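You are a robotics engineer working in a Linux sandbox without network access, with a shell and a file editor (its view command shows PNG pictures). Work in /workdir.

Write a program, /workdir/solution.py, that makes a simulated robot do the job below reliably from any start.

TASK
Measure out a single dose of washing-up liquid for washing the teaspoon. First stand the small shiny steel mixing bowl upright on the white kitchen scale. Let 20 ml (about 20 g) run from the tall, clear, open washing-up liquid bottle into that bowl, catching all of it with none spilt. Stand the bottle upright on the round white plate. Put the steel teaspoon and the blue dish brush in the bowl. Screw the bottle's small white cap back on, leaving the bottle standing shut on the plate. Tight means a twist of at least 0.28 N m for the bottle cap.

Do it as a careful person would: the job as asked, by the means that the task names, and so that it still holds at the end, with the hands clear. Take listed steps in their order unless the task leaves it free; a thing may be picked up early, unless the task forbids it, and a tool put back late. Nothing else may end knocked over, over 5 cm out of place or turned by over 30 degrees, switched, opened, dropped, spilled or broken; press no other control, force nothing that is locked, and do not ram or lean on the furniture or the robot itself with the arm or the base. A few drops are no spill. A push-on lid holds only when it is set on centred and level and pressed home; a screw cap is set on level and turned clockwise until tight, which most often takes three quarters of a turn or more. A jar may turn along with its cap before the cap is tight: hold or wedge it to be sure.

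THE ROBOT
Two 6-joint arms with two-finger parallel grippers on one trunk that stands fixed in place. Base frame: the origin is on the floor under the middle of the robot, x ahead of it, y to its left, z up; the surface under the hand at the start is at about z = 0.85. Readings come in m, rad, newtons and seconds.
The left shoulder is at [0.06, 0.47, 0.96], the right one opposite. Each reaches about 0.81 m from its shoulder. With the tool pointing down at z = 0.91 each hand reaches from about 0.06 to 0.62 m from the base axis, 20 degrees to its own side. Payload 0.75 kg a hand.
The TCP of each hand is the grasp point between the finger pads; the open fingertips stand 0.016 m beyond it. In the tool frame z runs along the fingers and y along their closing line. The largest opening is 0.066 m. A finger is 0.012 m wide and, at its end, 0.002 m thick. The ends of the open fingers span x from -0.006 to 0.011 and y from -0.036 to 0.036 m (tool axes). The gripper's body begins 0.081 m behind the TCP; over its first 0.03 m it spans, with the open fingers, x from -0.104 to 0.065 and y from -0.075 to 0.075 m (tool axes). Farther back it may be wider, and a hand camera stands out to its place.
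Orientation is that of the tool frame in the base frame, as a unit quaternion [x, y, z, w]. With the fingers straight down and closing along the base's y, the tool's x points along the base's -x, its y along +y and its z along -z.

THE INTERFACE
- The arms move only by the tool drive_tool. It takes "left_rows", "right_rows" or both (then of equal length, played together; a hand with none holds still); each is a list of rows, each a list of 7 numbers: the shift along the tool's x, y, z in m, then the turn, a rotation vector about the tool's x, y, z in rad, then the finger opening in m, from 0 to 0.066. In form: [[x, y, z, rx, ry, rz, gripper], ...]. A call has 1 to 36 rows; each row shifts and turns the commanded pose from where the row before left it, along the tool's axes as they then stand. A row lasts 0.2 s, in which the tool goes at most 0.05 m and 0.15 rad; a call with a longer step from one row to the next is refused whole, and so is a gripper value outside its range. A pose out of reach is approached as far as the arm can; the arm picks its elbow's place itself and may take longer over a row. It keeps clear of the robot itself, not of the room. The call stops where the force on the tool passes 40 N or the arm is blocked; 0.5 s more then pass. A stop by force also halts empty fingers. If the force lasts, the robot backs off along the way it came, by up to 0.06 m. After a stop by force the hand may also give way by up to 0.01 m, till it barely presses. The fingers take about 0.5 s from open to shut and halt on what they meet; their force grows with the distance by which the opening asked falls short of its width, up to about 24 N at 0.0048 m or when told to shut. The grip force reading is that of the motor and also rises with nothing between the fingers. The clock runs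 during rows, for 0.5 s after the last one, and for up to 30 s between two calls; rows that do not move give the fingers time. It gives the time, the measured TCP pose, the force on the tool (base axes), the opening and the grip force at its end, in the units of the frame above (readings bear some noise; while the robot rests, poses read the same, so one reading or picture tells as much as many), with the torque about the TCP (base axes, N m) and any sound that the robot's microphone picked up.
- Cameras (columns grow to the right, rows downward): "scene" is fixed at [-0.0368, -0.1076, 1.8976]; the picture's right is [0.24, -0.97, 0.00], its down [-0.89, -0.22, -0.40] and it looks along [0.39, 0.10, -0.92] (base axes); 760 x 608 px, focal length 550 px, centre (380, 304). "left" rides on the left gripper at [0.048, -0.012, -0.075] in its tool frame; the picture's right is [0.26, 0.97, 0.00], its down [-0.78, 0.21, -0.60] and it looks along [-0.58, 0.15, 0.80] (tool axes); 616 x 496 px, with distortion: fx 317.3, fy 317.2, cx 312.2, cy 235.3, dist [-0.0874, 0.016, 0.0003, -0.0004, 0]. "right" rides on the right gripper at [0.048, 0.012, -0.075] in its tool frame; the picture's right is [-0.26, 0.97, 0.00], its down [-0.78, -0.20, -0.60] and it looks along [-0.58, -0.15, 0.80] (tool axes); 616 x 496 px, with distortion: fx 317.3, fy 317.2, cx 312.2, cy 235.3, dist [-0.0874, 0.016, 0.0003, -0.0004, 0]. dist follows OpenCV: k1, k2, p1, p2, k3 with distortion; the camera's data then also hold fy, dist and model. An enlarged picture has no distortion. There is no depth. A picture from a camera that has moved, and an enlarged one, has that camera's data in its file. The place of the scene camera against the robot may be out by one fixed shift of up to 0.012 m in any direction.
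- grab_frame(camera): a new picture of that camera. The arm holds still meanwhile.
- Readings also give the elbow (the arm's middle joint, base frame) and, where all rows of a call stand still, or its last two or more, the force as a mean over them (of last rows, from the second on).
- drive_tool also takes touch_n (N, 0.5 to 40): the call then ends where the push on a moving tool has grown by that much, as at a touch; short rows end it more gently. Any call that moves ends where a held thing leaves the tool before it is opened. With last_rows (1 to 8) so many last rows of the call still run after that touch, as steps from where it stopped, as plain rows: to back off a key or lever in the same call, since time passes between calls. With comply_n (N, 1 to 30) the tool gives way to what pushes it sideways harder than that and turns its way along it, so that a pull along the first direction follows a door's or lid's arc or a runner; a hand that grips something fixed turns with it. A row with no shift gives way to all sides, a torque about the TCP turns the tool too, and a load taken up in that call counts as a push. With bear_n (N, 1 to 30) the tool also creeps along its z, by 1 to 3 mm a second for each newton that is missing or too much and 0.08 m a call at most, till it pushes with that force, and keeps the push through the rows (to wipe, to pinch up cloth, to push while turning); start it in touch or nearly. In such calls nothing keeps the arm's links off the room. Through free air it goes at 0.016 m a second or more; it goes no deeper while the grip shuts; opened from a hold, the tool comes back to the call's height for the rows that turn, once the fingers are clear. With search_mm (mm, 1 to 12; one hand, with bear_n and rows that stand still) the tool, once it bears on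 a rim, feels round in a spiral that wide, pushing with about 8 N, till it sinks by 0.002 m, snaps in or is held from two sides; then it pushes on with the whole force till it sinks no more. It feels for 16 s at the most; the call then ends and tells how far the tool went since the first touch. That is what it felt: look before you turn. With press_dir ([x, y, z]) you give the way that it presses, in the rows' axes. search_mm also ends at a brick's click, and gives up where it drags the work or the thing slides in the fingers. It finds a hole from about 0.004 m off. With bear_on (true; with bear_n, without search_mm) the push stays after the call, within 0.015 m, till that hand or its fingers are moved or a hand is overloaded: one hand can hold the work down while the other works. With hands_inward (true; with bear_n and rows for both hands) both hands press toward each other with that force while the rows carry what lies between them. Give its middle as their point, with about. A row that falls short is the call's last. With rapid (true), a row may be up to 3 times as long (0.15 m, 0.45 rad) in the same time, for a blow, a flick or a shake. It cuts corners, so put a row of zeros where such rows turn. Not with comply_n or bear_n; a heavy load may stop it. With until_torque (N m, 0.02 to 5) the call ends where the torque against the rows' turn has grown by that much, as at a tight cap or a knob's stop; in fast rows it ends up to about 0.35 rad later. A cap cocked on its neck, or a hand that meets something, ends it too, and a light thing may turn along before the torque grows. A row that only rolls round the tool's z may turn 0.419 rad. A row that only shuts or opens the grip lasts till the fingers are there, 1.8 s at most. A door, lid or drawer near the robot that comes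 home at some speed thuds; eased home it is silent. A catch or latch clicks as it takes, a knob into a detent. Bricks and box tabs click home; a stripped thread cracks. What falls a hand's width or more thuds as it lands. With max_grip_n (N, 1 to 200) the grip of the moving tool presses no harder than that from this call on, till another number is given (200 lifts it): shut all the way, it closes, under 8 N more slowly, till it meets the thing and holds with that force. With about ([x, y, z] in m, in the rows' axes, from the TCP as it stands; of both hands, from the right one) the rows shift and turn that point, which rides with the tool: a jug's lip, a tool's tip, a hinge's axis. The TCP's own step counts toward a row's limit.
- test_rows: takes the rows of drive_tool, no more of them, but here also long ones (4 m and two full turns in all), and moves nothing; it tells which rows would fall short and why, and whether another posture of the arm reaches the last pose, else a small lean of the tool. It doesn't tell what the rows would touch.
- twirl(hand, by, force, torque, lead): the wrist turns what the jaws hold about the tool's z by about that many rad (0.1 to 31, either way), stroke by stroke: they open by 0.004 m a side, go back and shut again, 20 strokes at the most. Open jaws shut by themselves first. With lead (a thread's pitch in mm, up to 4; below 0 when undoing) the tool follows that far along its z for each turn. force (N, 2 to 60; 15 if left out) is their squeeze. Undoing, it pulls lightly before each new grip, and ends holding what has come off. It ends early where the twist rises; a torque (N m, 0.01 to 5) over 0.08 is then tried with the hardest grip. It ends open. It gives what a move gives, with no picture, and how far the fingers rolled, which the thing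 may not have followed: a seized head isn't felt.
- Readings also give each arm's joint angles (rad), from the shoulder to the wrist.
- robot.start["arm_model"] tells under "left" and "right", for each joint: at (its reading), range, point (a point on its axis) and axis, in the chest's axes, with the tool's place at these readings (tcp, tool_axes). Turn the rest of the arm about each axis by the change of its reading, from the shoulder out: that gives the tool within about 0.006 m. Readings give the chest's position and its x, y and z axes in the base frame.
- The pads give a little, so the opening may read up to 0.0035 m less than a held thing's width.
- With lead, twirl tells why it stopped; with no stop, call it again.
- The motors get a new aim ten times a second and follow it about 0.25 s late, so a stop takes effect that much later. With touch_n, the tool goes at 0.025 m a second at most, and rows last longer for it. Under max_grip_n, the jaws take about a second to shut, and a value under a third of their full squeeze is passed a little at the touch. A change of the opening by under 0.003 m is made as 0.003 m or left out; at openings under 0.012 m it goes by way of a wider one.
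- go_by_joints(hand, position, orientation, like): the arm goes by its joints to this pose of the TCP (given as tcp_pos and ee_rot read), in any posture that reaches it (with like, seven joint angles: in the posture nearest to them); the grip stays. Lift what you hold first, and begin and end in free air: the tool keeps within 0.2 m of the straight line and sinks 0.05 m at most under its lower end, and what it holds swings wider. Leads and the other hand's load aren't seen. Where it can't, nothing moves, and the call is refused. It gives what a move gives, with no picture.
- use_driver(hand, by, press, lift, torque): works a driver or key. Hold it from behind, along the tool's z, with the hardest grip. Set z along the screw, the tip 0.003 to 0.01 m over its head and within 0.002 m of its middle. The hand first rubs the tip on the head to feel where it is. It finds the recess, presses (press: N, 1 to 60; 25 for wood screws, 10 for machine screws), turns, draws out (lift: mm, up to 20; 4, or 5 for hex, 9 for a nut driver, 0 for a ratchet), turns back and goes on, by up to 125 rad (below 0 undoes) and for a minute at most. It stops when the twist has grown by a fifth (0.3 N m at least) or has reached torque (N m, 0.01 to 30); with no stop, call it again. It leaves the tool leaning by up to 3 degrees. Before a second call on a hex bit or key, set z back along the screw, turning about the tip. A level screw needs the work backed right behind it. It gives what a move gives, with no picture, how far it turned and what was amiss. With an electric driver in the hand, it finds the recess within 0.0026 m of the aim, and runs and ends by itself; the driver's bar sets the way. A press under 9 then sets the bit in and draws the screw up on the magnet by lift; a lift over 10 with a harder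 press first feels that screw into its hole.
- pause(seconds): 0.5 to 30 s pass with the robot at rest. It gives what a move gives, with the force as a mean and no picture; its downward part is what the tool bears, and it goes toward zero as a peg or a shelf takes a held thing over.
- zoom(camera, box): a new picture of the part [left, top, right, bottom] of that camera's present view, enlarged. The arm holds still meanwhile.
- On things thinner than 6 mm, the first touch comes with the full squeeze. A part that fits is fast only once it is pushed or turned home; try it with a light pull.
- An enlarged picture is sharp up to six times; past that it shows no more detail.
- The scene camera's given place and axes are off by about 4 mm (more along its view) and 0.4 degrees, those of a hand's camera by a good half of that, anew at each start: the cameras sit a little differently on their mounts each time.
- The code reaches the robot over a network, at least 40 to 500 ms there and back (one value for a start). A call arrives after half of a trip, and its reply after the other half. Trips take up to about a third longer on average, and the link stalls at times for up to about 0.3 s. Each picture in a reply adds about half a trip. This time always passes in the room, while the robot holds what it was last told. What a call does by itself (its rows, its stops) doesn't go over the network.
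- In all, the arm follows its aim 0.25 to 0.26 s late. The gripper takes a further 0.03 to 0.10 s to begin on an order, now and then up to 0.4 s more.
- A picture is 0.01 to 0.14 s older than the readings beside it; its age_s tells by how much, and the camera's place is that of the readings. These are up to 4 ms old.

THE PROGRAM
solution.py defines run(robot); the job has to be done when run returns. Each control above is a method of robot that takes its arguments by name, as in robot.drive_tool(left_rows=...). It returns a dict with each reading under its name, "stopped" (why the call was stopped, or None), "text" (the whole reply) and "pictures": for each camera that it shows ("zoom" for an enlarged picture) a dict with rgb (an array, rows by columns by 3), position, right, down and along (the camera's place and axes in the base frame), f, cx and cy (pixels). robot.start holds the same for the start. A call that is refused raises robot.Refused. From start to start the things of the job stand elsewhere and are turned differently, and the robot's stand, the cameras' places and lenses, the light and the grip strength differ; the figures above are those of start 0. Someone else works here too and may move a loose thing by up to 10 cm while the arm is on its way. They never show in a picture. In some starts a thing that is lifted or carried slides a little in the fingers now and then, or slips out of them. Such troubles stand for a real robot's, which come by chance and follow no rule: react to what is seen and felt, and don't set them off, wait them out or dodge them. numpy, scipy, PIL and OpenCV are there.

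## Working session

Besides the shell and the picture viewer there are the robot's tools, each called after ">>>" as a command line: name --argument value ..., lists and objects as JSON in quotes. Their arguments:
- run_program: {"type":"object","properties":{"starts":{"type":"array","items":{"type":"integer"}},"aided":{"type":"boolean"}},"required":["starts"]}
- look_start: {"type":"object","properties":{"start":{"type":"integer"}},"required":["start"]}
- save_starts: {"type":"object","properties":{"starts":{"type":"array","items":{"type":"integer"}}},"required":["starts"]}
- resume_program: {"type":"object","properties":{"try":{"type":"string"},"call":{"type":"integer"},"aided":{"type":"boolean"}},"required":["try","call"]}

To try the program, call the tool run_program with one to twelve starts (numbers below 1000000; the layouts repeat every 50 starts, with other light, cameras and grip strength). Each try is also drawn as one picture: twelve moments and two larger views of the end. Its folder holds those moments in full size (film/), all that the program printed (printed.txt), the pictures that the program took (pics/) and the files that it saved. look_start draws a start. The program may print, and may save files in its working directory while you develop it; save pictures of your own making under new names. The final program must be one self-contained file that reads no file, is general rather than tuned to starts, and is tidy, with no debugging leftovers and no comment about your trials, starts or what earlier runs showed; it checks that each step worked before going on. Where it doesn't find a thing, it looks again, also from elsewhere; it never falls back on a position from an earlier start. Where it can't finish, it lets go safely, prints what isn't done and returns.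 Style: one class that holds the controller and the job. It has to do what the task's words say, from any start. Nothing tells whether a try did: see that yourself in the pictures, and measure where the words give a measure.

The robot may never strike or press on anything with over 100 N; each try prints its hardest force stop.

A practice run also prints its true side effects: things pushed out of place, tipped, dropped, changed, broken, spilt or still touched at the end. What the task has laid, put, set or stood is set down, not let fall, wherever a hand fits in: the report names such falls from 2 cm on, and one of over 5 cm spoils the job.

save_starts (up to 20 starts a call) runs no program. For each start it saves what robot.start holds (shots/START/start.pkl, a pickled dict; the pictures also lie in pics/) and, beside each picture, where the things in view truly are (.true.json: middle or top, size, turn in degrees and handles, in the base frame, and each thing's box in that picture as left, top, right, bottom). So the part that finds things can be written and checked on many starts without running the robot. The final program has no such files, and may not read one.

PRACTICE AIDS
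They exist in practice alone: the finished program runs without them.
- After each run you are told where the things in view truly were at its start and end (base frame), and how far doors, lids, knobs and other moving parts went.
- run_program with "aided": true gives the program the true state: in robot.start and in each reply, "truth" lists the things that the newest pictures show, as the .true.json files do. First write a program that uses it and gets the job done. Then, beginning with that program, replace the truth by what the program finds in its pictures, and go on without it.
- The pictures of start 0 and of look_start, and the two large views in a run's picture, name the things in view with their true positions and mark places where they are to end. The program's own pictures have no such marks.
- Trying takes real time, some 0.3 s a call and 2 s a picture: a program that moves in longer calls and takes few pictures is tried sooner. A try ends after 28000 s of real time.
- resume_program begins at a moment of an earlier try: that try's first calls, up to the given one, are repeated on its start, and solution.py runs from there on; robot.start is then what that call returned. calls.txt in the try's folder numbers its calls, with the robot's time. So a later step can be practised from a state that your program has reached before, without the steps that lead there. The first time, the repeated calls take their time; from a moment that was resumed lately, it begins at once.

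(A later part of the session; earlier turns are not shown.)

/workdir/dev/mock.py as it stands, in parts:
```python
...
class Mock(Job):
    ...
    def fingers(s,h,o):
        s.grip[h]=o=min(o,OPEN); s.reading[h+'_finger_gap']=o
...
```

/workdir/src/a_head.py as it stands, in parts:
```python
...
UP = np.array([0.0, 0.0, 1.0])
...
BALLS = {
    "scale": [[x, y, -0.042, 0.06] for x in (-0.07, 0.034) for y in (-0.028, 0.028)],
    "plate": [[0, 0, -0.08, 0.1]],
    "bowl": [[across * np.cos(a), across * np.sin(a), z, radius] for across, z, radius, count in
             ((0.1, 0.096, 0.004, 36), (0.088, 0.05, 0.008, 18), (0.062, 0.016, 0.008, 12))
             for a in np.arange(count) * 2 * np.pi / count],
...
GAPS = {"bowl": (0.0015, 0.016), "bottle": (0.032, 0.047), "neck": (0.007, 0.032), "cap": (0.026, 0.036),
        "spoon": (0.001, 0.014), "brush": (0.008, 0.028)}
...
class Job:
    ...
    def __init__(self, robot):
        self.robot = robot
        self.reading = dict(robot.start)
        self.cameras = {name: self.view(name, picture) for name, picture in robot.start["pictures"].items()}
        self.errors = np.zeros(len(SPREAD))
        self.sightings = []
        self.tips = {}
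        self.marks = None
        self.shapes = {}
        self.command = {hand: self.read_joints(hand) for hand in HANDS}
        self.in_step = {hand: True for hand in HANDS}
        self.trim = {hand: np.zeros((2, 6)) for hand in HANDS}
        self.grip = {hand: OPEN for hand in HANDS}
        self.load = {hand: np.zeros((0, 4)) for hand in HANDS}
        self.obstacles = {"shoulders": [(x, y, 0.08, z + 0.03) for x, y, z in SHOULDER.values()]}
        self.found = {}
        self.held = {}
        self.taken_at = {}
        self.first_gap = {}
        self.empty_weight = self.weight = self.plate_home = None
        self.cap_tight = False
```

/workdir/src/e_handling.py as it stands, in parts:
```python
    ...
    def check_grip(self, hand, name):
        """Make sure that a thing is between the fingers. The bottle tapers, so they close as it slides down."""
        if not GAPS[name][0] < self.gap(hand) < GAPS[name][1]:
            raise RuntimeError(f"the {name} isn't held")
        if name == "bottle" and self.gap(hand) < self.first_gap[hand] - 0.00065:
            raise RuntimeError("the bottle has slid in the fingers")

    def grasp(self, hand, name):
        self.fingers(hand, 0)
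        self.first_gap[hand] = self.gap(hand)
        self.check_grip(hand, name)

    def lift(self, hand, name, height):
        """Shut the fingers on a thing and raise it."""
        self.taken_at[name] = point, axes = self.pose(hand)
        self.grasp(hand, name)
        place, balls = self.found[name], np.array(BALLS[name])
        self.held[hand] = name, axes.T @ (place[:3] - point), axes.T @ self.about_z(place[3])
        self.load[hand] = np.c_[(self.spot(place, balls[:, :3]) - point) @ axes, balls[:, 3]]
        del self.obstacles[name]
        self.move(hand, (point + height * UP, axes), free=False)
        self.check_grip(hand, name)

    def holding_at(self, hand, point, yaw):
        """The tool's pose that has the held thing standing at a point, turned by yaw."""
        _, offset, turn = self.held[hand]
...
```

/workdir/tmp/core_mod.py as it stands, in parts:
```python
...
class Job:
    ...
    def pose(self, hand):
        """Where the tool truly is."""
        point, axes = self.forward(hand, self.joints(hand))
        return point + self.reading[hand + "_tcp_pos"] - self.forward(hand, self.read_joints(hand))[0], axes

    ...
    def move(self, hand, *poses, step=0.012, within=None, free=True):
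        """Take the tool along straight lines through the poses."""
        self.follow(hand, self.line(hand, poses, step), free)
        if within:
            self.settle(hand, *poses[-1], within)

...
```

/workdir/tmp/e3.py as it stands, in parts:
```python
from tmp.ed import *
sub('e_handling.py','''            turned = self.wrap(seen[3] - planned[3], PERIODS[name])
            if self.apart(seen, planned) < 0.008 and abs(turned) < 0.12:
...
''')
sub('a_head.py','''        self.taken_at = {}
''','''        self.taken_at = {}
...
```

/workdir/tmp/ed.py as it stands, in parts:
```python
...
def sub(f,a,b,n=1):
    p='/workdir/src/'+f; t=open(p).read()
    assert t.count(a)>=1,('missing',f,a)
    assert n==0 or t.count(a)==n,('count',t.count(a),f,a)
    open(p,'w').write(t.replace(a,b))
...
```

```bash
cd /workdir && cat src/d_finding.py dev/hooks.py dev/x8.py; cat tmp/v3.py; ls runs | tail -40
```

```text
    # ------------------------------------------------------------------ finding the things

    def floor(self, name, point):
        """The height on which a thing stands at a point."""
        for thing, under, reach, height in (("bowl", "scale", 0.08, PAN_HEIGHT), ("bottle", "plate", 0.06, PLATE_FLOOR),
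                                            ("cap", "bottle", 0.025, BOTTLE_HEIGHT - CAP_DEPTH)):
            if name == thing and under in self.obstacles and self.apart(point, self.found[under]) < reach:
                return self.found[under][2] + height
        return COUNTER

    def spot(self, place, offset):
        """A point given in the frame of a thing at a place (x, y, z, turn)."""
        return place[:3] + np.asarray(offset) @ self.about_z(place[3]).T

    def cap_on(self):
        return "cap" in self.found and self.found["cap"][2] > COUNTER

    def note(self, name, place):
        balls = np.array(BALLS[name])
        x, y, z = self.spot(place, balls[:, :3]).T
        self.found[name], self.obstacles[name] = place, np.c_[x, y, balls[:, 3], z + balls[:, 3]]
        if name == "bottle" and self.cap_on():
            self.note("cap", place + [0, 0, BOTTLE_HEIGHT - CAP_DEPTH, 0])
        return place

    def locate(self, name, view, near):
        """The fit and the place of a thing near a rough place, in a view or, from afar, in an enlarged one."""
        middle, frame, lever = FRAMES[name]
        place = np.r_[near[:2], self.floor(name, near), near[3]]
        centre, reach, swing, expected = place[:3] + middle * UP, 0.016, 0.3, place
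        if np.linalg.norm(centre - view["position"]) > 0.001 * view["f"]:
            view, swing, expected = self.enlarge(view, centre, frame), np.pi if name == "bottle" else swing, None
        for grain in (0.001, 0.0005) if name == "spoon" else (0.0015, 0.0006):
            fit, place = self.match(name, self.edge_view(view, name, centre, grain), place, reach, swing, 0.8 * grain, expected)
            reach, swing = 1.5 * grain, 1.5 * grain / max(lever, 0.001)
        return fit, place

    def search(self, name, camera):
        """The fit and the place of the best match for a thing anywhere on the counter, in a new picture."""
        view, swing = self.grab(camera), 0.1 if name == "scale" else np.pi
        edges = self.edge_view(view, name, np.array([0.48, view["position"][1], COUNTER + FRAMES[name][0]]), GRAINS[name])
        edges["edges"][..., 2] = 1
        tiles = itertools.product(np.arange(0.28, 0.7, 0.13), np.arange(-0.69, 0.5, 0.13))
        likely = [self.match(name, edges, np.array([x, y, COUNTER, 0]), 0.065, swing, 1.5 * GRAINS[name]) for x, y in tiles]
        best = (-np.inf, None)
        for _, place in sorted(likely, key=lambda match: -match[0])[:5]:
            best = max(best, self.locate(name, view, place), key=lambda match: match[0])
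            if best[0] > CERTAIN[name] + 0.08:
                break
        return best

    def lookouts(self, hand, aim):
        """Poses from which a hand's camera has a wide, free view of the counter around a point."""
        for swing, pitch, far in itertools.product((0, -0.5, 0.5), (90, 75, 60, 45), (0.38, 0.3)):
            axes = self.tool(self.bearing(aim - SHOULDER[hand]) + swing, pitch * DEG)
            yield abs(swing) + 0.01 * (90 - pitch) - 4 * (far - 0.38), [(aim - axes @ [-0.04, 0, far], axes)]

    def looks(self, name, cameras):
        """One look for a thing after another: where it was, all over the counter, with the free arms aside, from their hands."""
        for camera in cameras if name in self.found else ():
            fit, place = self.locate(name, self.cameras[camera] if camera == "scene" else self.grab(camera), self.found[name])
            yield fit + EXPECTED, place
        yield self.search(name, "scene")
        hands = [hand for hand in HANDS if self.grip[hand] > 0]
        for hand in hands:
            self.park(hand)
        yield self.search(name, "scene")
        last = self.at_height(self.found.get(name, self.found.get("bottle", [0.5, 0])), COUNTER)
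        aims = [last] + [np.array([x, y, COUNTER]) for x in (0.36, 0.56) for y in (-0.55, -0.25, 0.05, 0.35)]
        for aim in sorted(aims, key=lambda aim: self.apart(aim, last))[:5] if hands and self.sightings else ():
            hand = min(hands, key=lambda hand: self.apart(aim, SHOULDER[hand]))
            if self.can(hand, self.lookouts(hand, aim)):
                self.travel(hand, self.choose(hand, self.lookouts(hand, aim))[0])
                match = self.search(name, hand)
                self.park(hand)
                yield match

    def find(self, name, cameras=("scene",)):
        """The place (x, y, z, turn) of a thing as it is seen now."""
        for fit, place in self.looks(name, cameras):
            if fit > CERTAIN[name]:
                return self.note(name, place)
        raise RuntimeError(f"the {name} isn't to be seen")

    def known(self, name):
        """The place at which a thing was last seen or left."""
        return self.found[name] if name in self.found else self.find(name)

    def find_held_cap(self):
        """Where the middle of the cap's lower edge lies in the frame of the right tool. The cap may have slid or swung."""
        view = self.grab("right")
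        point, axes = self.pose("right")
        edges = self.edge_view(view, "cap", point, 0.0004)
        across, best = np.arange(-0.012, 0.0121, 0.0003), (0.3, None)
        for depth, swing in itertools.product(np.arange(0.012, 0.034, 0.0005), np.arange(-16, 17, 2) * DEG):
            turn = axes @ self.about_y(swing) * [1, -1, -1]
            from_cap = dict(edges, position=(edges["position"] - point - depth * axes[:, 2]) @ turn, axes=turn.T @ edges["axes"])
            fits = self.fits("cap", from_cap, np.zeros(4), np.c_[across, 0 * across])
            if fits.max() > best[0]:
                best = fits.max(), np.array([across[fits.argmax()], 0, depth])
        if best[1] is None:
            raise RuntimeError("the cap doesn't sit straight in the hand")
        return best[1]

    def find_mouth(self, rough, axes):
        """Hold the cap beside the bottle's mouth at two places, and find the neck's faint rings in both of the hand's pictures."""
        ticks = np.arange(-0.012, 0.0121, 0.0003)
        shifts, fits = np.stack(np.meshgrid(ticks, ticks), -1).reshape(-1, 2), 0
        for side in (-0.012, 0.012):
            self.move("right", (rough + 0.018 * UP - axes @ (self.held["right"][1] + [0.03, side, 0]), axes))
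            view = self.enlarge(self.grab("right"), rough, 0.04)
            fits += self.fits("mouth", self.edge_view(view, "mouth", rough + 0.01 * UP, 0.0004), np.r_[rough, 0], shifts) / 2
        if fits.max() < 0.25:
            raise RuntimeError("the bottle's mouth isn't to be seen")
        return rough + [*shifts[fits.argmax()], 0]

    def read_display(self, view):
        """The number on the scale's display in an enlarged picture, or None."""
        rows, columns = np.mgrid[-130:130, -220:220] * 0.0002
        points = self.spot(self.found["scale"], DISPLAY + np.stack([-rows, -columns, 0 * rows], -1))
        grey = self.sample(self.corrected(view), points)[0].mean(-1)
        _, labels, boxes, _ = cv2.connectedComponentsWithStats((grey < 0.42 * np.median(grey)).astype(np.uint8))
        number = ""
        for label in np.argsort(boxes[:, 0]):
            x, y, width, height, _ = boxes[label]
            if 50 < height < 85 and 30 < width < 65 and abs(y + height / 2 - 130) < 60:
                ink = cv2.resize(np.float32(labels[y:y + height, x:x + width] == label), (5, 8), interpolation=cv2.INTER_AREA)
                misfits = np.sqrt(((DIGITS - ink.ravel()) ** 2).mean(1))
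                number += str(misfits.argmin()) if misfits.min() < 0.2 else "?"
        return int(number[:-1]) if number[:-1].isdigit() else None

    def weigh(self, view, last=None):
        """What the scale shows once it has come to rest, read with the camera of a view."""
        for _ in range(8):
            weight = self.read_display(self.enlarge(view, self.spot(self.found["scale"], DISPLAY), 0.04))
            if weight is not None and weight == last:
                return weight
            last = weight
            self.ask("pause", seconds=2)
        raise RuntimeError("the scale can't be read")


import pickle, time, os, json, traceback
np.set_printoptions(precision=4, suppress=True, linewidth=220)
NAMES={'scale':'kitchen scale pan','plate':'side plate','bowl':'steel mixing bowl','bottle':'washing-up liquid bottle','cap':'bottle cap','spoon':'teaspoon','brush':'dish brush'}
class Dev(Job):
    def __init__(s, robot, state=None):
        s.lf=open('log.txt','w'); s.nv=0; s.truth={}; s.now={}; s.t0=time.time(); s.ncall=0; s.notes=[]; s.skip=0; s.nstep=0
        if state:
            s.robot=robot; s.reading=dict(robot.start); s.__dict__.update(pickle.load(open('/workdir/runs/'+state+'.pkl','rb'))); s.skip=s.nstep; s.nstep=0; s.notes=[]
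        else: super().__init__(robot); s.note_truth(robot.start)
    def log(s,*a):
        print('[%d %.1f r%.0f]'%(s.ncall,s.reading['time_s'],time.time()-s.t0),*a,file=s.lf); s.lf.flush()
    def note_truth(s,o):
        t=o.get('truth') or []
        if isinstance(t,dict): t=t.get('things',[])
        s.now={a['name']:a for a in t}; s.truth.update(s.now)
    def ask(s,control,**k):
        try: o=super().ask(control,**k)
        except s.robot.Refused as e: s.ncall+=1; s.log('REFUSED',control,str(e)[:300]); raise
        s.ncall+=1
        if control in('grab_frame','zoom'): s.note_truth(o)
        extra={a:b for a,b in k.items() if not a.endswith('rows') and a not in('position','orientation','like','box','camera')}
        if o.get('stopped'): s.notes.append('stop@%d'%s.ncall)
        if o.get('stopped') or (extra and control not in('go_by_joints','pause')): s.log('   call',control,extra,'stopped:',str(o.get('stopped'))[:100],'|',' ; '.join(l for l in o['text'].split('\n') if not l.startswith(('left','right','time_s','chest','truth','stopped')))[:300])
        for l in o['text'].split('\n'):
            if 'sound' in l.lower() or 'heard' in l.lower() or 'microphone' in l.lower(): s.log('SOUND',l[:200])
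        return o
    def view(s,camera,picture):
        v=super().view(camera,picture); s.nv+=1; v['n']=s.nv; v['file']='v%03d_%s.pkl'%(s.ncall,camera); s.lastfile=v['file']
        if picture is (s.robot.start.get('pictures') or {}).get(camera): return v
        pickle.dump(dict(view=v,errors=s.errors.copy(),truth=s.now,all=dict(s.truth),found=dict(s.found),obstacles=dict(s.obstacles),held=dict(s.held),load=dict(s.load),grip=dict(s.grip),reading={k:a for k,a in s.reading.items() if k not in('pictures','arm_model','text','truth')}),open(v['file'],'wb'))
        return v
    def state(s,h,aim=None):
        p,R=s.pose(h); L=s.reading
        e='' if aim is None else 'err %s %s'%(((p-aim[0])*1e3).round(1),(s.turn_vector(R@aim[1].T)/DEG).round(1))
        return '%s p %s %s q %s F %s T %s gap %.4f %.0f'%(h[0],p,e,s.joints(h).round(2),L[h+'_wrist_force'],L[h+'_ft_torque'],L[h+'_finger_gap'],L[h+'_grasp_force'])
    def drive(s,h,path,*a,**k):
        r=super().drive(h,path,*a,**k); s.log('  drive',len(path),s.state(h,s.forward(h,path[-1]))); return r
    def choose(s,h,options,*a,**k):
        t=time.time(); options=list(options)
        try: q,poses=super().choose(h,options,*a,**k)
        except RuntimeError: s.log('  choose NONE of',len(options),'%.1fs'%(time.time()-t)); raise
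        s.log('  choose cost %.2f best %.2f'%(next(c for c,p in options if p is poses),min(c for c,p in options)),len(options),'q',q.round(2),'room %.3f'%s.clearance(h,s.trace(h,poses,q) or [q],a[0] if a else ()),'%.1fs'%(time.time()-t)); return q,poses
    def fingers(s,h,o):
        super().fingers(h,o); s.log('  fingers',round(o,4),s.state(h))
    def learn_from(s,v):
        t=time.time(); r=super().learn_from(v); e=s.errors; k=6+12*HANDS.index(v['camera'])
        s.log('learn',v['camera'],r,[(len(a[1]),round(float(np.abs(s.mark_misses(a,e)).mean()),2)) for a in s.sightings[-4:]] if r else '','scene',(e[:3]/DEG).round(2),(e[3:6]*1e3).round(1),'zeros',(e[k:k+6]/DEG).round(2),'mount',(e[k+6:k+9]/DEG).round(2),(e[k+9:k+12]*1e3).round(1),'%.1fs'%(time.time()-t)); return r
    def off(s,name,p):
        t=s.now.get(NAMES[name])
        if not t: return ''
        c=t.get('centre') or t['top']
        return 'off %s %s'%(((p[:2]-c[:2])*1e3).round(1),'%.1f'%(s.wrap(p[3]-t['yaw']*DEG,PERIODS[name])/DEG) if len(p)>3 and name in('bottle','spoon','brush') else '')
    def locate(s,name,view,near):
        t=time.time(); f,p=super().locate(name,view,near)
        s.log('LOCATE',name,view['camera'],'fit %.2f'%f,'OK' if f>CERTAIN[name] else 'ok' if f+EXPECTED>CERTAIN[name] else 'LOW',p,'moved %.1f'%(s.apart(p,near)*1e3),s.off(name,p),s.lastfile,'%.1fs'%(time.time()-t)); return f,p
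    def search(s,name,camera):
        s.log('SEARCH',name,camera)
        if s.nstep>1: s.notes.append('search:%s/%s'%(name,camera))
        return super().search(name,camera)
    def tell(s,*names):
        s.log('   TRUTH',[(n,[s.truth.get(NAMES[n],{}).get(k) for k in('centre','yaw','tilt')],NAMES[n] in s.now) for n in names])
    def find_mouth(s,rough,axes):
        m=super().find_mouth(rough,axes); s.log('MOUTH rough',rough,'standing',s.found['bottle'],'found',m,s.off('bottle',m),s.lastfile); s.tell('bottle','cap'); return m
    def find_held_cap(s):
        o=super().find_held_cap(); p,R=s.pose('right'); s.log('HELDCAP',o,'planned',s.held['right'][1],s.off('cap',p+R@o),s.lastfile); return o
    def weigh(s,view,last=None):
        w=super().weigh(view,last); s.log('WEIGH',w,'q6 %.2f'%(s.joints('right')[5]/DEG)); return w
    def roll(s,h,a,**k):
        super().roll(h,a,**k); s.log('ROLL %.2f'%a,'q6 %.2f'%s.joints(h)[5],'Tz %.2f left %.2f'%(s.reading['right_ft_torque'][2],s.reading['left_ft_torque'][2]),'p',s.pose(h)[0],'gap %.4f'%s.gap(h))
        if k: s.notes.append('spiral')
    def regrip_cap(s):
        s.log('REGRIP'); super().regrip_cap()
    def clear(s,h):
        try: super().clear(h)
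        except Exception as e: s.log('CLEAR FAILED',h,traceback.format_exc()); s.notes.append('clearfail'); raise
    def attempt(s,step):
        s.nstep+=1
        if s.nstep<=s.skip: return None
        def logged():
            s.log('==== STEP',step.__name__)
            try: return step()
            except Exception as e:
                s.log('MISHAP',step.__name__,traceback.format_exc()); s.notes.append('%s@%d:%s'%(step.__name__,s.ncall,str(e)[:50])); raise
        r=super().attempt(logged)
        d={k:v for k,v in s.__dict__.items() if k not in('robot','lf','reading','t0')}
        pickle.dump(d,open('state_%s.pkl'%step.__name__,'wb')); s.log('SAVED',step.__name__,'at call',s.ncall)
        return r
    def do(s):
        try: super().do()
        finally: print('g',s.weight,s.empty_weight,' '.join(s.notes)[:400]); s.log('END',s.notes)
def run(robot):
    Dev(robot).do()
from dev.rv import *
def slide(d,name='washing-up liquid bottle',hand='right',short='bottle'):
    last=None; out=[]
    for f in sorted(glob.glob('runs/%s/v*.pkl'%d)):
        D=P(f); t=D['truth'].get(name)
        if t and hand in D['held'] and D['held'][hand][0]==short:
            s,v=state(f); p,R=s.pose(hand); o=(R.T@(np.array(t['centre'])-p)*1e3).round()
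            if last is None or np.abs(o-last).max()>3: out.append('%s%s g%.1f'%(f.split('/')[-1][1:4],o.astype(int).tolist(),s.gap(hand)*1e3)); last=o
    print(d,' '.join(out))
for d in sorted(glob.glob('runs/022*')): slide(d[5:])
013_start5
014_start5
015_start5
016_start5
017_start0
017_start13
017_start4
017_start8
018_start1
018_start10
018_start18
018_start19
018_start25
018_start28
018_start50
018_start58
018_start63
018_start9
021_start0
021_start1
021_start13
021_start18
021_start19
021_start25
021_start28
021_start32
021_start67
021_start8
022_start10
022_start11
022_start16
022_start24
022_start25
022_start3
022_start34
022_start36
022_start68
022_start7
022_start78
022_start8
```

```bash
cd /workdir && sed -i "s#runs/022\*#runs/02[12]*#" tmp/v3.py && ./py tmp/v3.py 2>&1 | cut -c1-400
```

```text
021_start0 136[4, 5, -17] g38.0 144[-1, 3, -17] g38.0 208[3, 4, -18] g38.0 213[5, 8, -11] g37.3
021_start1 129[3, -6, -11] g40.5 137[8, -1, -11] g40.5 195[2, -5, -11] g40.5 200[2, 6, -7] g40.5
021_start13 127[2, -7, -9] g40.6 138[10, -4, -9] g40.6 208[1, -8, -9] g40.6 213[2, -7, -1] g40.6
021_start18 134[2, 8, -4] g40.7 145[-3, 3, -4] g40.5 151[2, 3, -5] g40.5 221[10, 8, -5] g40.3 226[9, 2, -9] g40.3
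021_start19 132[4, 10, -1] g40.3 141[-5, 4, -1] g40.3 165[-6, 0, -1] g40.3 213[5, 10, -4] g38.9 218[5, -3, 0] g38.9
021_start25 148[5, -3, -4] g40.5 159[9, -3, -4] g40.5 225[4, -3, -4] g40.5 230[6, 5, -1] g40.5
021_start28 129[4, -5, 0] g39.6 138[7, 0, 0] g39.6 198[4, -5, -1] g38.3 203[4, 4, -8] g37.3
021_start32 135[4, 0, -3] g40.4 164[10, 1, -3] g40.2
021_start67 132[4, 9, -4] g39.3 140[-4, 4, -5] g39.3 174[-6, 0, -5] g39.1 206[3, 8, -5] g39.1 211[3, -3, -3] g39.1
021_start8 125[4, -3, -6] g40.5 133[8, -2, -6] g40.5 203[3, -4, -6] g40.2 208[5, 2, -6] g40.2
022_start10 131[4, -4, -5] g40.5 139[9, -2, -5] g40.5 203[3, -5, -5] g40.5 208[5, 2, -8] g40.5
022_start11 188[32, -1, -4] g39.5 272[33, -5, 0] g39.5
022_start16 135[3, -1, -4] g40.6
022_start24 199[64, 1, 7] g38.2 246[71, 4, 8] g37.2 279[71, -4, -6] g37.2
022_start25 149[3, -3, -6] g40.5 176[7, -2, -5] g40.5 222[2, -3, -6] g40.5 227[4, 5, -2] g40.5
022_start3 124[2, -6, -6] g38.5 132[5, 1, -6] g38.5 200[2, -7, -6] g38.5 205[2, -2, -18] g37.7
022_start34 126[3, -2, -2] g40.7 170[5, 2, -2] g40.7 202[3, -2, -1] g40.7 207[2, 3, -1] g40.7
022_start36 
022_start68 132[3, 4, -4] g40.5 143[-1, 1, -5] g40.6 209[3, 4, -4] g40.5 214[4, 1, -8] g40.5
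022_start7 130[1, -2, -6] g40.3 138[6, 0, -6] g40.3 204[2, -3, -6] g40.3
022_start78 160[2, -3, 1] g40.4 171[7, -2, 1] g40.4 247[3, -4, 0] g40.4 252[3, 5, -1] g40.4
022_start8 115[2, -3, -4] g40.5 125[7, -3, -4] g40.5 185[1, -4, -4] g40.5 190[3, 2, -5] g40.5
```

```bash
cd /workdir && cat src/c_camera.py src/d_edges.py
```

```text
    # ------------------------------------------------------------------ cameras

    def view(self, camera, picture):
        """A picture with its camera's data and the arm's posture."""
        return dict(picture, camera=camera, q=None if camera == "scene" else self.read_joints(camera),
                    position=np.array(picture["position"], float),
                    axes=np.array([picture[name] for name in ("right", "down", "along")], float).T)

    def corrected(self, view, errors=None):
        """The view with its camera where it truly is."""
        errors = self.errors if errors is None else errors
        if view["camera"] == "scene":
            return dict(view, position=view["position"] + errors[3:6], axes=self.turn(errors[:3]) @ view["axes"])
        hand = view["camera"]
        mount = errors[12 + 12 * HANDS.index(hand):][:6]
        point, axes = self.forward(hand, view["q"])
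        true_point, true_axes = self.forward(hand, view["q"] + self.zeros(hand, errors))
        return dict(view, position=true_point + true_axes @ (axes.T @ (view["position"] - point) + mount[3:]),
                    axes=true_axes @ self.turn(mount[:3]) @ axes.T @ view["axes"])

    @staticmethod
    def project(view, points):
        """The pixels at which points show."""
        local = (np.asarray(points) - view["position"]) @ view["axes"]
        x, y = (local[..., k] / np.maximum(local[..., 2], 1e-3) for k in (0, 1))
        if view.get("dist") is not None:
            k1, k2, p1, p2, k3 = view["dist"]
            r = np.minimum(x * x + y * y, 4)
            scale = 1 + r * (k1 + r * (k2 + r * k3))
            x, y = x * scale + 2 * p1 * x * y + p2 * (r + 2 * x * x), y * scale + p1 * (r + 2 * y * y) + 2 * p2 * x * y
        return np.stack([view["cx"] + view["f"] * x, view["cy"] + view.get("fy", view["f"]) * y], -1)

    @staticmethod
    def inside(view, pixels, border=1):
        height, width = view["rgb"].shape[:2]
        return ((pixels > border) & (pixels < [width - 1 - border, height - 1 - border])).all(-1)

    def sample(self, view, points, image=None):
        """The picture's colours at a grid of points, and which of them are in view."""
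        pixels = self.project(view, points).astype(np.float32)
        image = view["rgb"] if image is None else image
        return cv2.remap(image, pixels, None, cv2.INTER_LINEAR, borderMode=cv2.BORDER_REPLICATE), self.inside(view, pixels)

    def grab(self, camera):
        if camera != "scene":
            self.ask("pause", seconds=0.5)
        return self.view(camera, self.ask("grab_frame", camera=camera)["pictures"][camera])

    def enlarge(self, view, point, reach):
        """A new, enlarged picture by the view's camera of all within reach of a point."""
        placed = self.corrected(view)
        size = np.array(view["rgb"].shape[1::-1], float)
        half = reach * view["f"] / max((point - placed["position"]) @ placed["axes"][:, 2], 0.02)
        half = size * np.clip(half / size[1], 1 / 14, 0.49)
        middle = np.clip(self.project(placed, point), half + 1, size - half - 1)
        reply = self.ask("zoom", camera=view["camera"], box=[*(middle - half).tolist(), *(middle + half).tolist()])
        return self.view(view["camera"], reply["pictures"]["zoom"])

    # ------------------------------------------------------------------ calibration by the water marks on the counter

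    @staticmethod
    def map_points(rows, columns):
        return np.stack([MAP_CORNER[0] - CELL * rows, MAP_CORNER[1] - CELL * columns, COUNTER + 0.0 * rows], -1)

    def on_counter(self, points, errors=None):
        """Where points of the map, which is drawn with the scene camera as given, truly lie."""
        errors = self.errors if errors is None else errors
        eye = self.cameras["scene"]["position"] + errors[3:6]
        rays = (points - self.cameras["scene"]["position"]) @ self.turn(errors[:3]).T
        return eye + rays * (COUNTER - eye[2]) / rays[..., 2:]

    def faint_marks(self, view, points):
        """The faint bright marks that the view shows at a grid of points, and where it shows bare counter."""
        image, seen = self.sample(view, points)
        height = view["position"][2] - COUNTER
        seen &= ((points - view["position"]) ** 2).sum(-1) < 0.0035 * height * view["f"]
        grey = image.mean(-1, dtype=np.float32)
        level = np.log(grey + 8)
        marks = cv2.GaussianBlur(level, (0, 0), 1.2) - cv2.GaussianBlur(level, (0, 0), 4)
        other = ~seen | (marks < -0.06) | (marks > 0.16) | (grey < 35)
        bare = cv2.dilate(other.astype(np.uint8), cv2.getStructuringElement(cv2.MORPH_ELLIPSE, (19, 19))) == 0
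        return marks * bare, bare

    def draw_map(self):
        """Map the marks on the counter from enlarged pictures of the scene camera."""
        points = self.map_points(*np.indices(MAP_SHAPE))
        self.marks, known = np.zeros(MAP_SHAPE, np.float32), np.zeros(MAP_SHAPE, bool)
        whole = self.grab("scene")
        tiles = [self.enlarge(whole, np.array([0.5, y, COUNTER]), 0.235) for y in (-0.48, 0.48, -0.16, 0.16)]
        for view in tiles + [whole]:
            marks, bare = self.faint_marks(view, points)
            self.marks[bare & ~known] = marks[bare & ~known]
            known |= bare

    def match_marks(self, view, reach, most):
        """For the clearest marks in a view: their cells, and how well they fit the map at each shift within reach."""
        half = 11
        marks, bare = self.faint_marks(view, self.on_counter(self.map_points(*np.indices(MAP_SHAPE))))
        strength = cv2.GaussianBlur(np.maximum(marks, 0) ** 2, (0, 0), 4)
        peaks = (strength == cv2.dilate(strength, np.ones((17, 17)))) & (strength > 0.006 ** 2)
        cells = np.argwhere(peaks & (cv2.blur(bare.astype(np.float32), (2 * half + 1,) * 2) > 0.8))
        cells = cells[np.argsort(-strength[tuple(cells.T)])[:most]]
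        padded, patches, span = np.pad(self.marks, reach + half), np.pad(marks, half), 2 * (reach + half) + 1
        grain = np.random.default_rng(0).normal(0, 0.002, (span, span)).astype(np.float32)
        fits = [cv2.matchTemplate(padded[i:i + span, j:j + span] + grain, patches[i:i + 2 * half + 1, j:j + 2 * half + 1],
                                  cv2.TM_CCOEFF_NORMED) for i, j in cells]
        return cells, np.array(fits)

    def nudged(self, view, change):
        return dict(view, position=view["position"] + change[3:], axes=self.turn(change[:3]) @ view["axes"])

    def rough_fit(self, view, spread, reach):
        """The turn and shift of a hand's camera that lays most of the marks in its view on marks of the map."""
        cells, fits = self.match_marks(view, reach, 45)
        if len(cells) < 5:
            return None
        widened = np.array([cv2.dilate(fit, np.ones((7, 7))) for fit in fits])
        peaks = np.argwhere((fits == widened) & (fits > 0.55))
        peaks = peaks[np.argsort(-fits[tuple(peaks.T)])[:4 * len(cells)]]
        if len(peaks) < 4:
            return None
        rays = self.map_points(*cells.T) - view["position"]
        motions = [np.cross(axis, rays) for axis in np.eye(3)] + [axis + 0 * rays for axis in np.eye(3)]
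        slopes = np.stack([(m - rays * m[:, 2:] / rays[:, 2:])[:, :2] for m in motions], -1) * spread / CELL
        triples = peaks[np.random.default_rng(0).integers(len(peaks), size=(30000, 3))]
        a, b = slopes[triples[..., 0]].reshape(-1, 6, 6) / 1.5, (reach - triples[..., 1:]).reshape(-1, 6, 1) / 1.5
        guesses = np.linalg.solve(a.transpose(0, 2, 1) @ a + np.eye(6), a.transpose(0, 2, 1) @ b)[..., 0]
        shifts = np.rint(reach - np.einsum("nij,kj->kni", slopes, guesses)).astype(int)
        within = ((shifts >= 0) & (shifts <= 2 * reach)).all(-1)
        shifts = shifts.clip(0, 2 * reach)
        agreement = (widened[np.arange(len(cells)), shifts[..., 0], shifts[..., 1]] - 0.45).clip(0) * within
        return guesses[np.argmax(agreement.sum(1) - 0.02 * (guesses ** 2).sum(1))] * spread

    def register(self, view):
        """Pixels of a hand's picture and the points of the map that they show, or None."""
        placed = self.corrected(view)
        known = sum(sighting[0]["camera"] == view["camera"] for sighting in self.sightings) >= 3
        spread = np.repeat([0.015, 0.004] if known else [0.05, 0.012], 3)
        change = self.rough_fit(placed, spread, 25 if known else 70)
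        if change is None:
            return None
        for reach in (9, 4):
            pixels, cells = [], []
            for cell, fit in zip(*self.match_marks(self.nudged(placed, change), reach, 70)):
                i, j = np.unravel_index(fit.argmax(), fit.shape)
                if fit[i, j] > 0.6 and 0 < min(i, j) and max(i, j) < 2 * reach:
                    fine = [0.5 * (a - c) / (a - 2 * b + c) for a, b, c in (fit[i - 1:i + 2, j], fit[i, j - 1:j + 2])]
                    pixels.append(self.project(self.nudged(placed, change), self.on_counter(self.map_points(*cell))))
                    cells.append(cell + np.add([i, j], fine) - reach)
            if len(cells) < 7:
                return None
            pixels, points = np.array(pixels), self.map_points(*np.transpose(cells))

            def misses(change):
                return self.project(self.nudged(placed, change), self.on_counter(points)) - pixels

            change = least_squares(lambda c: np.r_[2 * misses(c).ravel(), 0.3 * c / spread], change, loss="cauchy",
                                   x_scale=spread).x
        good = np.linalg.norm(misses(change), axis=1) < 1.2
        return (pixels[good], points[good]) if good.sum() >= max(7, 0.7 * len(good)) else None

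    def note_fingertips(self, view):
        """Add up how well the open fingertips' outlines fit a hand's picture at each shift."""
        hand, level = view["camera"], np.log(view["rgb"].mean(-1, dtype=np.float32) + 30)
        shifts = np.mgrid[-22:22.1:0.5, -22:22.1:0.5].reshape(2, -1).T
        mirror, fits = np.array([SIDE[hand], 1]), []
        for outline in TIP_OUTLINES:
            sides = np.diff(outline, axis=0)
            points = (outline[:-1] + np.linspace(0.08, 0.92, 14)[:, None, None] * sides).reshape(-1, 2)
            outward = np.tile(0.8 * sides[:, ::-1] * [1, -1] / np.linalg.norm(sides, axis=1)[:, None], (14, 1))
            centre = np.array([view["cx"], 0])
            out, within = (cv2.remap(level, ((points + step - centre) * mirror + centre + shifts[:, None]).astype(np.float32),
                                     None, cv2.INTER_LINEAR) for step in (outward, -outward))
            fits.append(np.minimum(out - within, 0.8).mean(1))
        total = fits + self.tips.get(hand, {"total": np.zeros(1)})["total"]
        self.tips[hand] = {"total": total, "shifts": shifts[total.argmax(1)], "view": dict(view, rgb=None)}

    def tip_misses(self, hand, errors):
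        """How far the fingertips show from where they would with these errors, in pixels."""
        view, middles = self.tips[hand]["view"], TIP_MIDDLES * [1, SIDE[hand], 1]
        point, axes = self.forward(hand, view["q"])
        true_point, true_axes = self.forward(hand, view["q"] + self.zeros(hand, errors))
        shown = self.project(view, point + middles @ axes.T) + self.tips[hand]["shifts"]
        return (self.project(self.corrected(view, errors), true_point + middles @ true_axes.T) - shown).ravel()

    def mark_misses(self, sighting, errors):
        view, pixels, points = sighting
        return (self.project(self.corrected(view, errors), self.on_counter(points, errors)) - pixels).ravel()

    def learn_from(self, view):
        """Refine the cameras' places and the joints' zeros with a hand's picture. Tells whether it was of use."""
        match = self.register(view)
        if match is None:
            return False
        sightings = self.sightings + [(dict(view, rgb=None), *match)]

        def misses(errors):
            pixels = [self.mark_misses(sighting, errors) for sighting in sightings]
            pixels += [self.tip_misses(hand, errors) for hand in self.tips]
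            return np.r_[1.5 * np.concatenate(pixels), errors / SPREAD]

        errors = least_squares(misses, self.errors, x_scale=SPREAD, loss="soft_l1", f_scale=2, max_nfev=12).x
        if np.abs(self.mark_misses(sightings[-1], errors)).mean() > 0.9 or np.abs(errors / SPREAD).max() > 4.5:
            return False
        self.sightings, self.errors = sightings, errors
        return True

    def foreseen(self, hand, q):
        """The view, without its picture, that a hand's camera has at the true joint angles q."""
        view = self.cameras[hand]
        (point, axes), (to_point, to_axes) = self.forward(hand, view["q"]), self.forward(hand, q - self.zeros(hand))
        return dict(view, q=q - self.zeros(hand), axes=to_axes @ axes.T @ view["axes"],
                    position=to_point + to_axes @ axes.T @ (view["position"] - point))

    def telling(self, sighting):
        """What a sighting tells about the errors, as an information matrix in units of their spread."""
        here = self.mark_misses(sighting, self.errors)
        slopes = np.array([self.mark_misses(sighting, self.errors + 0.01 * step) - here for step in np.diag(SPREAD)]) / 0.01
        return slopes @ slopes.T / (0.1 + 0.01 * len(here))

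    def stations(self, hand):
        """Postures in free air from which a hand's camera has many marks in view, with what each would tell."""
        strength = cv2.GaussianBlur(np.maximum(self.marks, 0) ** 2, (0, 0), 4)
        peaks = (strength == cv2.dilate(strength, np.ones((17, 17)))) & (strength > 0.009 ** 2)
        rough = cv2.dilate((np.abs(self.marks) > 0.008).astype(np.float32), np.ones((3, 3)))
        marks = self.map_points(*np.nonzero(peaks & (cv2.blur(rough, (45, 45)) < 0.4)))
        chance, found = np.random.default_rng(0), []
        for x, y, z, azimuth, pitch, roll in chance.uniform([0.28, 0.15, 1.06, -1.8, 0.7, -2.2], [0.56, 0.55, 1.24, 0.4, 1.7, 2.2], (500, 6)):
            axes = self.tool(azimuth * SIDE[hand], pitch, roll)
            for q in self.postures(hand, np.array([x, y * SIDE[hand], z]), axes, 0.15):
                view = self.foreseen(hand, q)
                pixels, rays = self.project(view, marks), marks - view["position"]
                far = np.linalg.norm(rays, axis=1)
                between_fingers = np.abs(pixels[:, 0] - view["cx"]) < 30 + 0.25 * pixels[:, 1]
                seen = self.inside(view, pixels, 15) & (between_fingers | (pixels[:, 1] < 135))
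                seen &= (far < 0.52) & (rays[:, 0] > -0.2 * far)
                if q[4] > 0.3 and abs(q[3]) < 1.4 and seen.sum() >= 10 and self.clearance(hand, [q]) > 0.04:
                    found.append((seen.sum(), q, (view, pixels[seen], marks[seen])))
        found.sort(key=lambda station: -station[0])
        return [(q, self.telling(sighting)) for _, q, sighting in found[:60]]

    def calibrate(self, hand):
        """Look at the counter from the most telling postures until four pictures have fitted the map."""
        self.note_fingertips(self.grab(hand))
        stations, used = self.stations(hand), 0
        for _ in range(min(10, len(stations))):
            known = sum(map(self.telling, self.sightings), np.eye(len(SPREAD)))
            gains = [np.linalg.slogdet(known + tells)[1] - 0.7 * np.abs(q - self.joints(hand)).max() for q, tells in stations]
            self.travel(hand, stations.pop(int(np.argmax(gains)))[0])
            view = self.grab(hand)
            self.note_fingertips(view)
            used += self.learn_from(view)
            if used == 4:
                break
        if used < 2:
            raise RuntimeError(f"the {hand} camera's place can't be found")

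    # ------------------------------------------------------------------ matching shapes to pictures

    @staticmethod
    def refine(corners, step):
        """Points along a line through the corners, at most a step apart."""
        corners = np.asarray(corners, float)
        counts = (np.linalg.norm(np.diff(corners, axis=0), axis=1) / step).astype(int) + 1
        return np.vstack([np.linspace(a, b, n, endpoint=False) for a, b, n in zip(corners, corners[1:], counts)] + [corners[-1]])

    def shape(self, name):
        """A thing's sharp edges as points and tangents, and its body as a grid of points with the normals between them."""
        if name not in self.shapes:
            around = np.linspace(0, 2 * np.pi, 91)
            lines = [np.c_[x + r * np.cos(around), y + r * np.sin(around), z + 0 * around] for x, y, z, r in RINGS.get(name, [])]
            lines += [np.multiply(outline, [1, side, 1]) for outline in OUTLINES.get(name, []) for side in (-1, 1)]
            lines = [self.refine(line, 0.001) for line in lines] or [np.zeros((1, 3))]
            points = np.vstack([(line[1:] + line[:-1]) / 2 for line in lines])
            tangents = np.vstack([np.diff(line, axis=0) for line in lines])
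            z, a, b = self.refine(BODIES.get(name, np.zeros((1, 3))), 0.003).T[..., None]
            grid = np.stack([a * np.cos(around), b * np.sin(around), z + 0 * around], -1)
            normals = np.cross(grid[:-1, 1:] - grid[1:, :-1], grid[1:, 1:] - grid[:-1, :-1])
            normals = normals / np.linalg.norm(normals, axis=2, keepdims=True)
            self.shapes[name] = points, tangents, grid, np.concatenate([normals, normals[:, :1]], 1)
        return self.shapes[name]

    def edges(self, name, eye):
        """Points on the edges that a thing shows to an eye, and the edges' directions there, all in the thing's frame."""
        points, tangents, grid, normals = self.shape(name)
        facing = np.einsum("ijk,ijk->ij", normals, eye - grid[:-1])
        for di, dj in ((1, 0), (0, 1)):
            i, j = np.nonzero(facing[di:, dj:] * facing[:len(facing) - di, :facing.shape[1] - dj] < 0)
            share = (facing[i, j] / (facing[i, j] - facing[i + di, j + dj]))[:, None]
            rim = grid[i + di, j + dj]
            points = np.vstack([points, rim])
            tangents = np.vstack([tangents, np.cross((1 - share) * normals[i, j] + share * normals[i + di, j + dj], eye - rim)])
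        return points, tangents / np.linalg.norm(tangents, axis=1, keepdims=True)

    def hiding(self, view, name, point):
        """Groups of balls that may hide a thing at a point from a view: the things that stand higher, the arms and their loads."""
        for other in set(BALLS) & set(self.obstacles) - {name}:
            posts = self.obstacles[other]
            yield posts[posts[:, 3] > point[2] + 0.002][:, [0, 1, 3, 2]] + [0, 0, 0, 0.007]
        for hand in HANDS:
            load, body = np.split(self.body(hand, self.joints(hand)), [len(self.load[hand])])
            if self.holds(hand) != name:
                yield from (load, body[0:6:2] * [1, 1, 1, 1.15], body[1:6:2] * [1, 1, 1, 1.15])
            if hand != view["camera"]:
                yield from (body[6:12], body[12:], np.array([body[-1], [*SHOULDER[hand], 0.05]]))

    def edge_view(self, view, name, point, grain):
        """The true view, shrunk to pixels of about grain at a point, with each pixel's edge and whether it isn't hidden.

        An edge is the unit vector at twice its angle, times its clearness."""
        view = self.corrected(view)
        shrink = min(np.linalg.norm(point - view["position"]) / (view["f"] * grain), 1)
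        small = cv2.resize(view["rgb"].astype(np.float32), None, fx=shrink, fy=shrink, interpolation=cv2.INTER_AREA)
        view = dict(view, rgb=small, f=view["f"] * shrink, fy=view.get("fy", view["f"]) * shrink,
                    cx=(view["cx"] + 0.5) * shrink - 0.5, cy=(view["cy"] + 0.5) * shrink - 0.5)
        level = cv2.GaussianBlur(np.log(small + 20), (0, 0), 0.6)
        if name == "brush":
            level = 0.3 * (level[..., 2] - level[..., 0] - 0.25).clip(0)
        x, y = (np.atleast_3d(cv2.Scharr(level, -1, *order)) / 32 for order in ((1, 0), (0, 1)))
        cosine, sine, power = (cv2.GaussianBlur(part.mean(-1), (0, 0), 0.7) for part in (x * x - y * y, 2 * x * y, x * x + y * y))
        usual = 0.6 * power + cv2.GaussianBlur(power, (0, 0), 3) + 0.006 ** 2
        open_to_view = np.ones(power.shape, np.float32)
        circle = np.array([self.heading(angle)[:2] for angle in np.arange(16) * np.pi / 8])
        for balls in self.hiding(view, name, point):
            depths = (balls[:, :3] - view["position"]) @ view["axes"][:, 2]
            balls, depths = balls[depths > 1.5 * balls[:, 3]], depths[depths > 1.5 * balls[:, 3]]
            rims = self.project(view, balls[:, :3])[:, None] + (view["f"] * balls[:, 3] / depths)[:, None, None] * circle
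            if len(rims):
                cv2.fillConvexPoly(open_to_view, cv2.convexHull(rims.clip(-9999, 9999).reshape(-1, 2).round().astype(np.int32)), 0)
        return dict(view, edges=np.dstack([cosine / usual, sine / usual, np.ones_like(usual)]) * open_to_view[..., None])

    def fits(self, name, view, place, shifts):
        """How well a thing's edges lie on those of an edge view, at each of the shifts (x, y) from a place.

        The edges that run in a thing's main direction count for less, or any straight line would fit."""
        turn = self.about_z(place[3])
        points, tangents = self.edges(name, (view["position"] - place[:3]) @ turn)
        points = place[:3] + points @ turn.T
        pixels = self.project(view, points)
        kept = np.unique(np.rint(pixels / 3) @ [1, 1e4], return_index=True)[1]
        kept = kept[self.inside(view, pixels[kept], -0.3 * len(view["rgb"]))]
        if len(kept) < 12:
            return np.zeros(len(shifts))
        points, pixels = points[kept], pixels[kept]
        along, forth, aside = (self.project(view, points + 1e-3 * way) - pixels for way in (tangents[kept] @ turn.T, *np.eye(3)[:2]))
        places = np.c_[np.ones(len(shifts)), 1e3 * shifts].astype(np.float32) @ np.float32([pixels, forth, aside]).reshape(3, -1)
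        found = cv2.remap(view["edges"], places.reshape(len(shifts), -1, 2), None, cv2.INTER_LINEAR)
        angle = 2 * np.arctan2(along[:, 0], -along[:, 1])
        ways = np.c_[np.cos(angle), np.sin(angle)]
        weights = np.zeros((len(kept), 3, 2), np.float32)
        weights[:, :2, 0] = ways - 0.6 * ways.mean(0)
        weights[:, 2, 1] = (weights[:, :2, 0] * ways).sum(1)
        agreeing, seen = (found.reshape(len(shifts), -1) @ weights.reshape(-1, 2)).T
        return agreeing / (0.85 * seen + 0.15 * weights[:, 2, 1].sum() + 4)

    def match(self, name, view, near, reach, swing, step, expected=None):
        """The fit and the place of the best match on a grid of places within reach of one and turned by up to swing.

        Where the view leaves it open, the place keeps to the one expected."""
        ticks = np.arange(-np.ceil(reach / step), np.ceil(reach / step) + 1) * step
        shifts = np.stack(np.meshgrid(ticks, ticks), -1).reshape(-1, 2)
        swing, lever = min(swing, PERIODS[name] / 2), FRAMES[name][2]
        best = (-np.inf, near)
        for turn in np.linspace(-swing, swing, 2 * round(swing * lever / step) + 1):
            fits = self.fits(name, view, near + [0, 0, 0, turn], shifts)
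            if expected is not None:
                off = near + [0, 0, 0, turn] - expected
                fits -= 0.06 * np.log1p((((off[:2] + shifts) ** 2).sum(1) + (0.05 * off[3]) ** 2) / 0.006 ** 2)
            if fits.max() > best[0]:
                best = fits.max(), near + [*shifts[fits.argmax()], 0, turn]
        return best
```

```bash
cd /workdir && cat tmp/ed.py && cat > tmp/e4.py <<'EOF'
from tmp.ed import *
sub('e_handling.py','''        """Make sure that a thing is between the fingers. The bottle tapers, so they close as it slides down."""
        if not GAPS[name][0] < self.gap(hand) < GAPS[name][1]:
            raise RuntimeError(f"the {name} isn't held")
        if name == "bottle" and self.gap(hand) < self.first_gap[hand] - 0.00065:
            raise RuntimeError("the bottle has slid in the fingers")
''','''        if not GAPS[name][0] < self.gap(hand) < GAPS[name][1]:
            raise RuntimeError(f"the {name} isn't held")
''')
sub('e_handling.py','''        self.first_gap[hand] = self.gap(hand)
''','')
sub('e_handling.py','''        """Shut the fingers on a thing and raise it."""
        self.taken_at[name] = point, axes = self.pose(hand)
        self.grasp(hand, name)
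        place, balls = self.found[name], np.array(BALLS[name])
''','''        """Shut the fingers on a thing and raise it. The bottle tapers, so they close if it slides down."""
        self.taken_at[name] = point, axes = self.pose(hand)
        self.grasp(hand, name)
        place, balls, gap = self.found[name], np.array(BALLS[name]), self.gap(hand)
''')
sub('e_handling.py','''        self.move(hand, (point + height * UP, axes), free=False)
        self.check_grip(hand, name)
''','''        self.move(hand, (point + height * UP, axes), free=False)
        self.check_grip(hand, name)
        if name == "bottle" and self.gap(hand) < gap - 0.00065:
            raise RuntimeError("the bottle has slid in the fingers")
''')
sub('a_head.py','''        self.first_gap = {}
''','')
EOF
./py tmp/e4.py && grep -n "first_gap" -r src dev; for d in runs/02[12]_start*; do awk '/==== STEP dose/{f=1} f&&/fingers 0.0 r/{a=$0; getline b; n=split(a,x," "); m=split(b,y," "); printf "%s %s %s %s | ", x[n-1], x[n], y[m-1], y[m]} /==== STEP stand_bottle/{exit}' $d/log.txt; echo $d; done
```

```text
import sys
def sub(f,a,b,n=1):
    p='/workdir/src/'+f; t=open(p).read()
    assert t.count(a)>=1,('missing',f,a)
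    assert n==0 or t.count(a)==n,('count',t.count(a),f,a)
    open(p,'w').write(t.replace(a,b))
def cut(f,start,end,new):
    """replace from the line that begins with start up to (not including) end"""
    p='/workdir/src/'+f; t=open(p).read()
    assert t.count(start)==1,('count',t.count(start),f,start)
    i=t.index(start); j=t.index(end,i+1) if end else len(t)
    open(p,'w').write(t[:i]+new+t[j:])
dev/mock.py:32:    def grasp(s,h,n): s.grip[h]=0; s.first_gap[h]=0; s.reading[h+'_finger_gap']=WIDTH[n]
runs/021_start0
runs/021_start1
runs/021_start13
runs/021_start18
runs/021_start19
runs/021_start25
runs/021_start28
runs/021_start32
runs/021_start67
runs/021_start8
runs/022_start10
runs/022_start11
runs/022_start16
runs/022_start24
runs/022_start25
runs/022_start3
runs/022_start34
runs/022_start36
runs/022_start68
runs/022_start7
runs/022_start78
runs/022_start8
```

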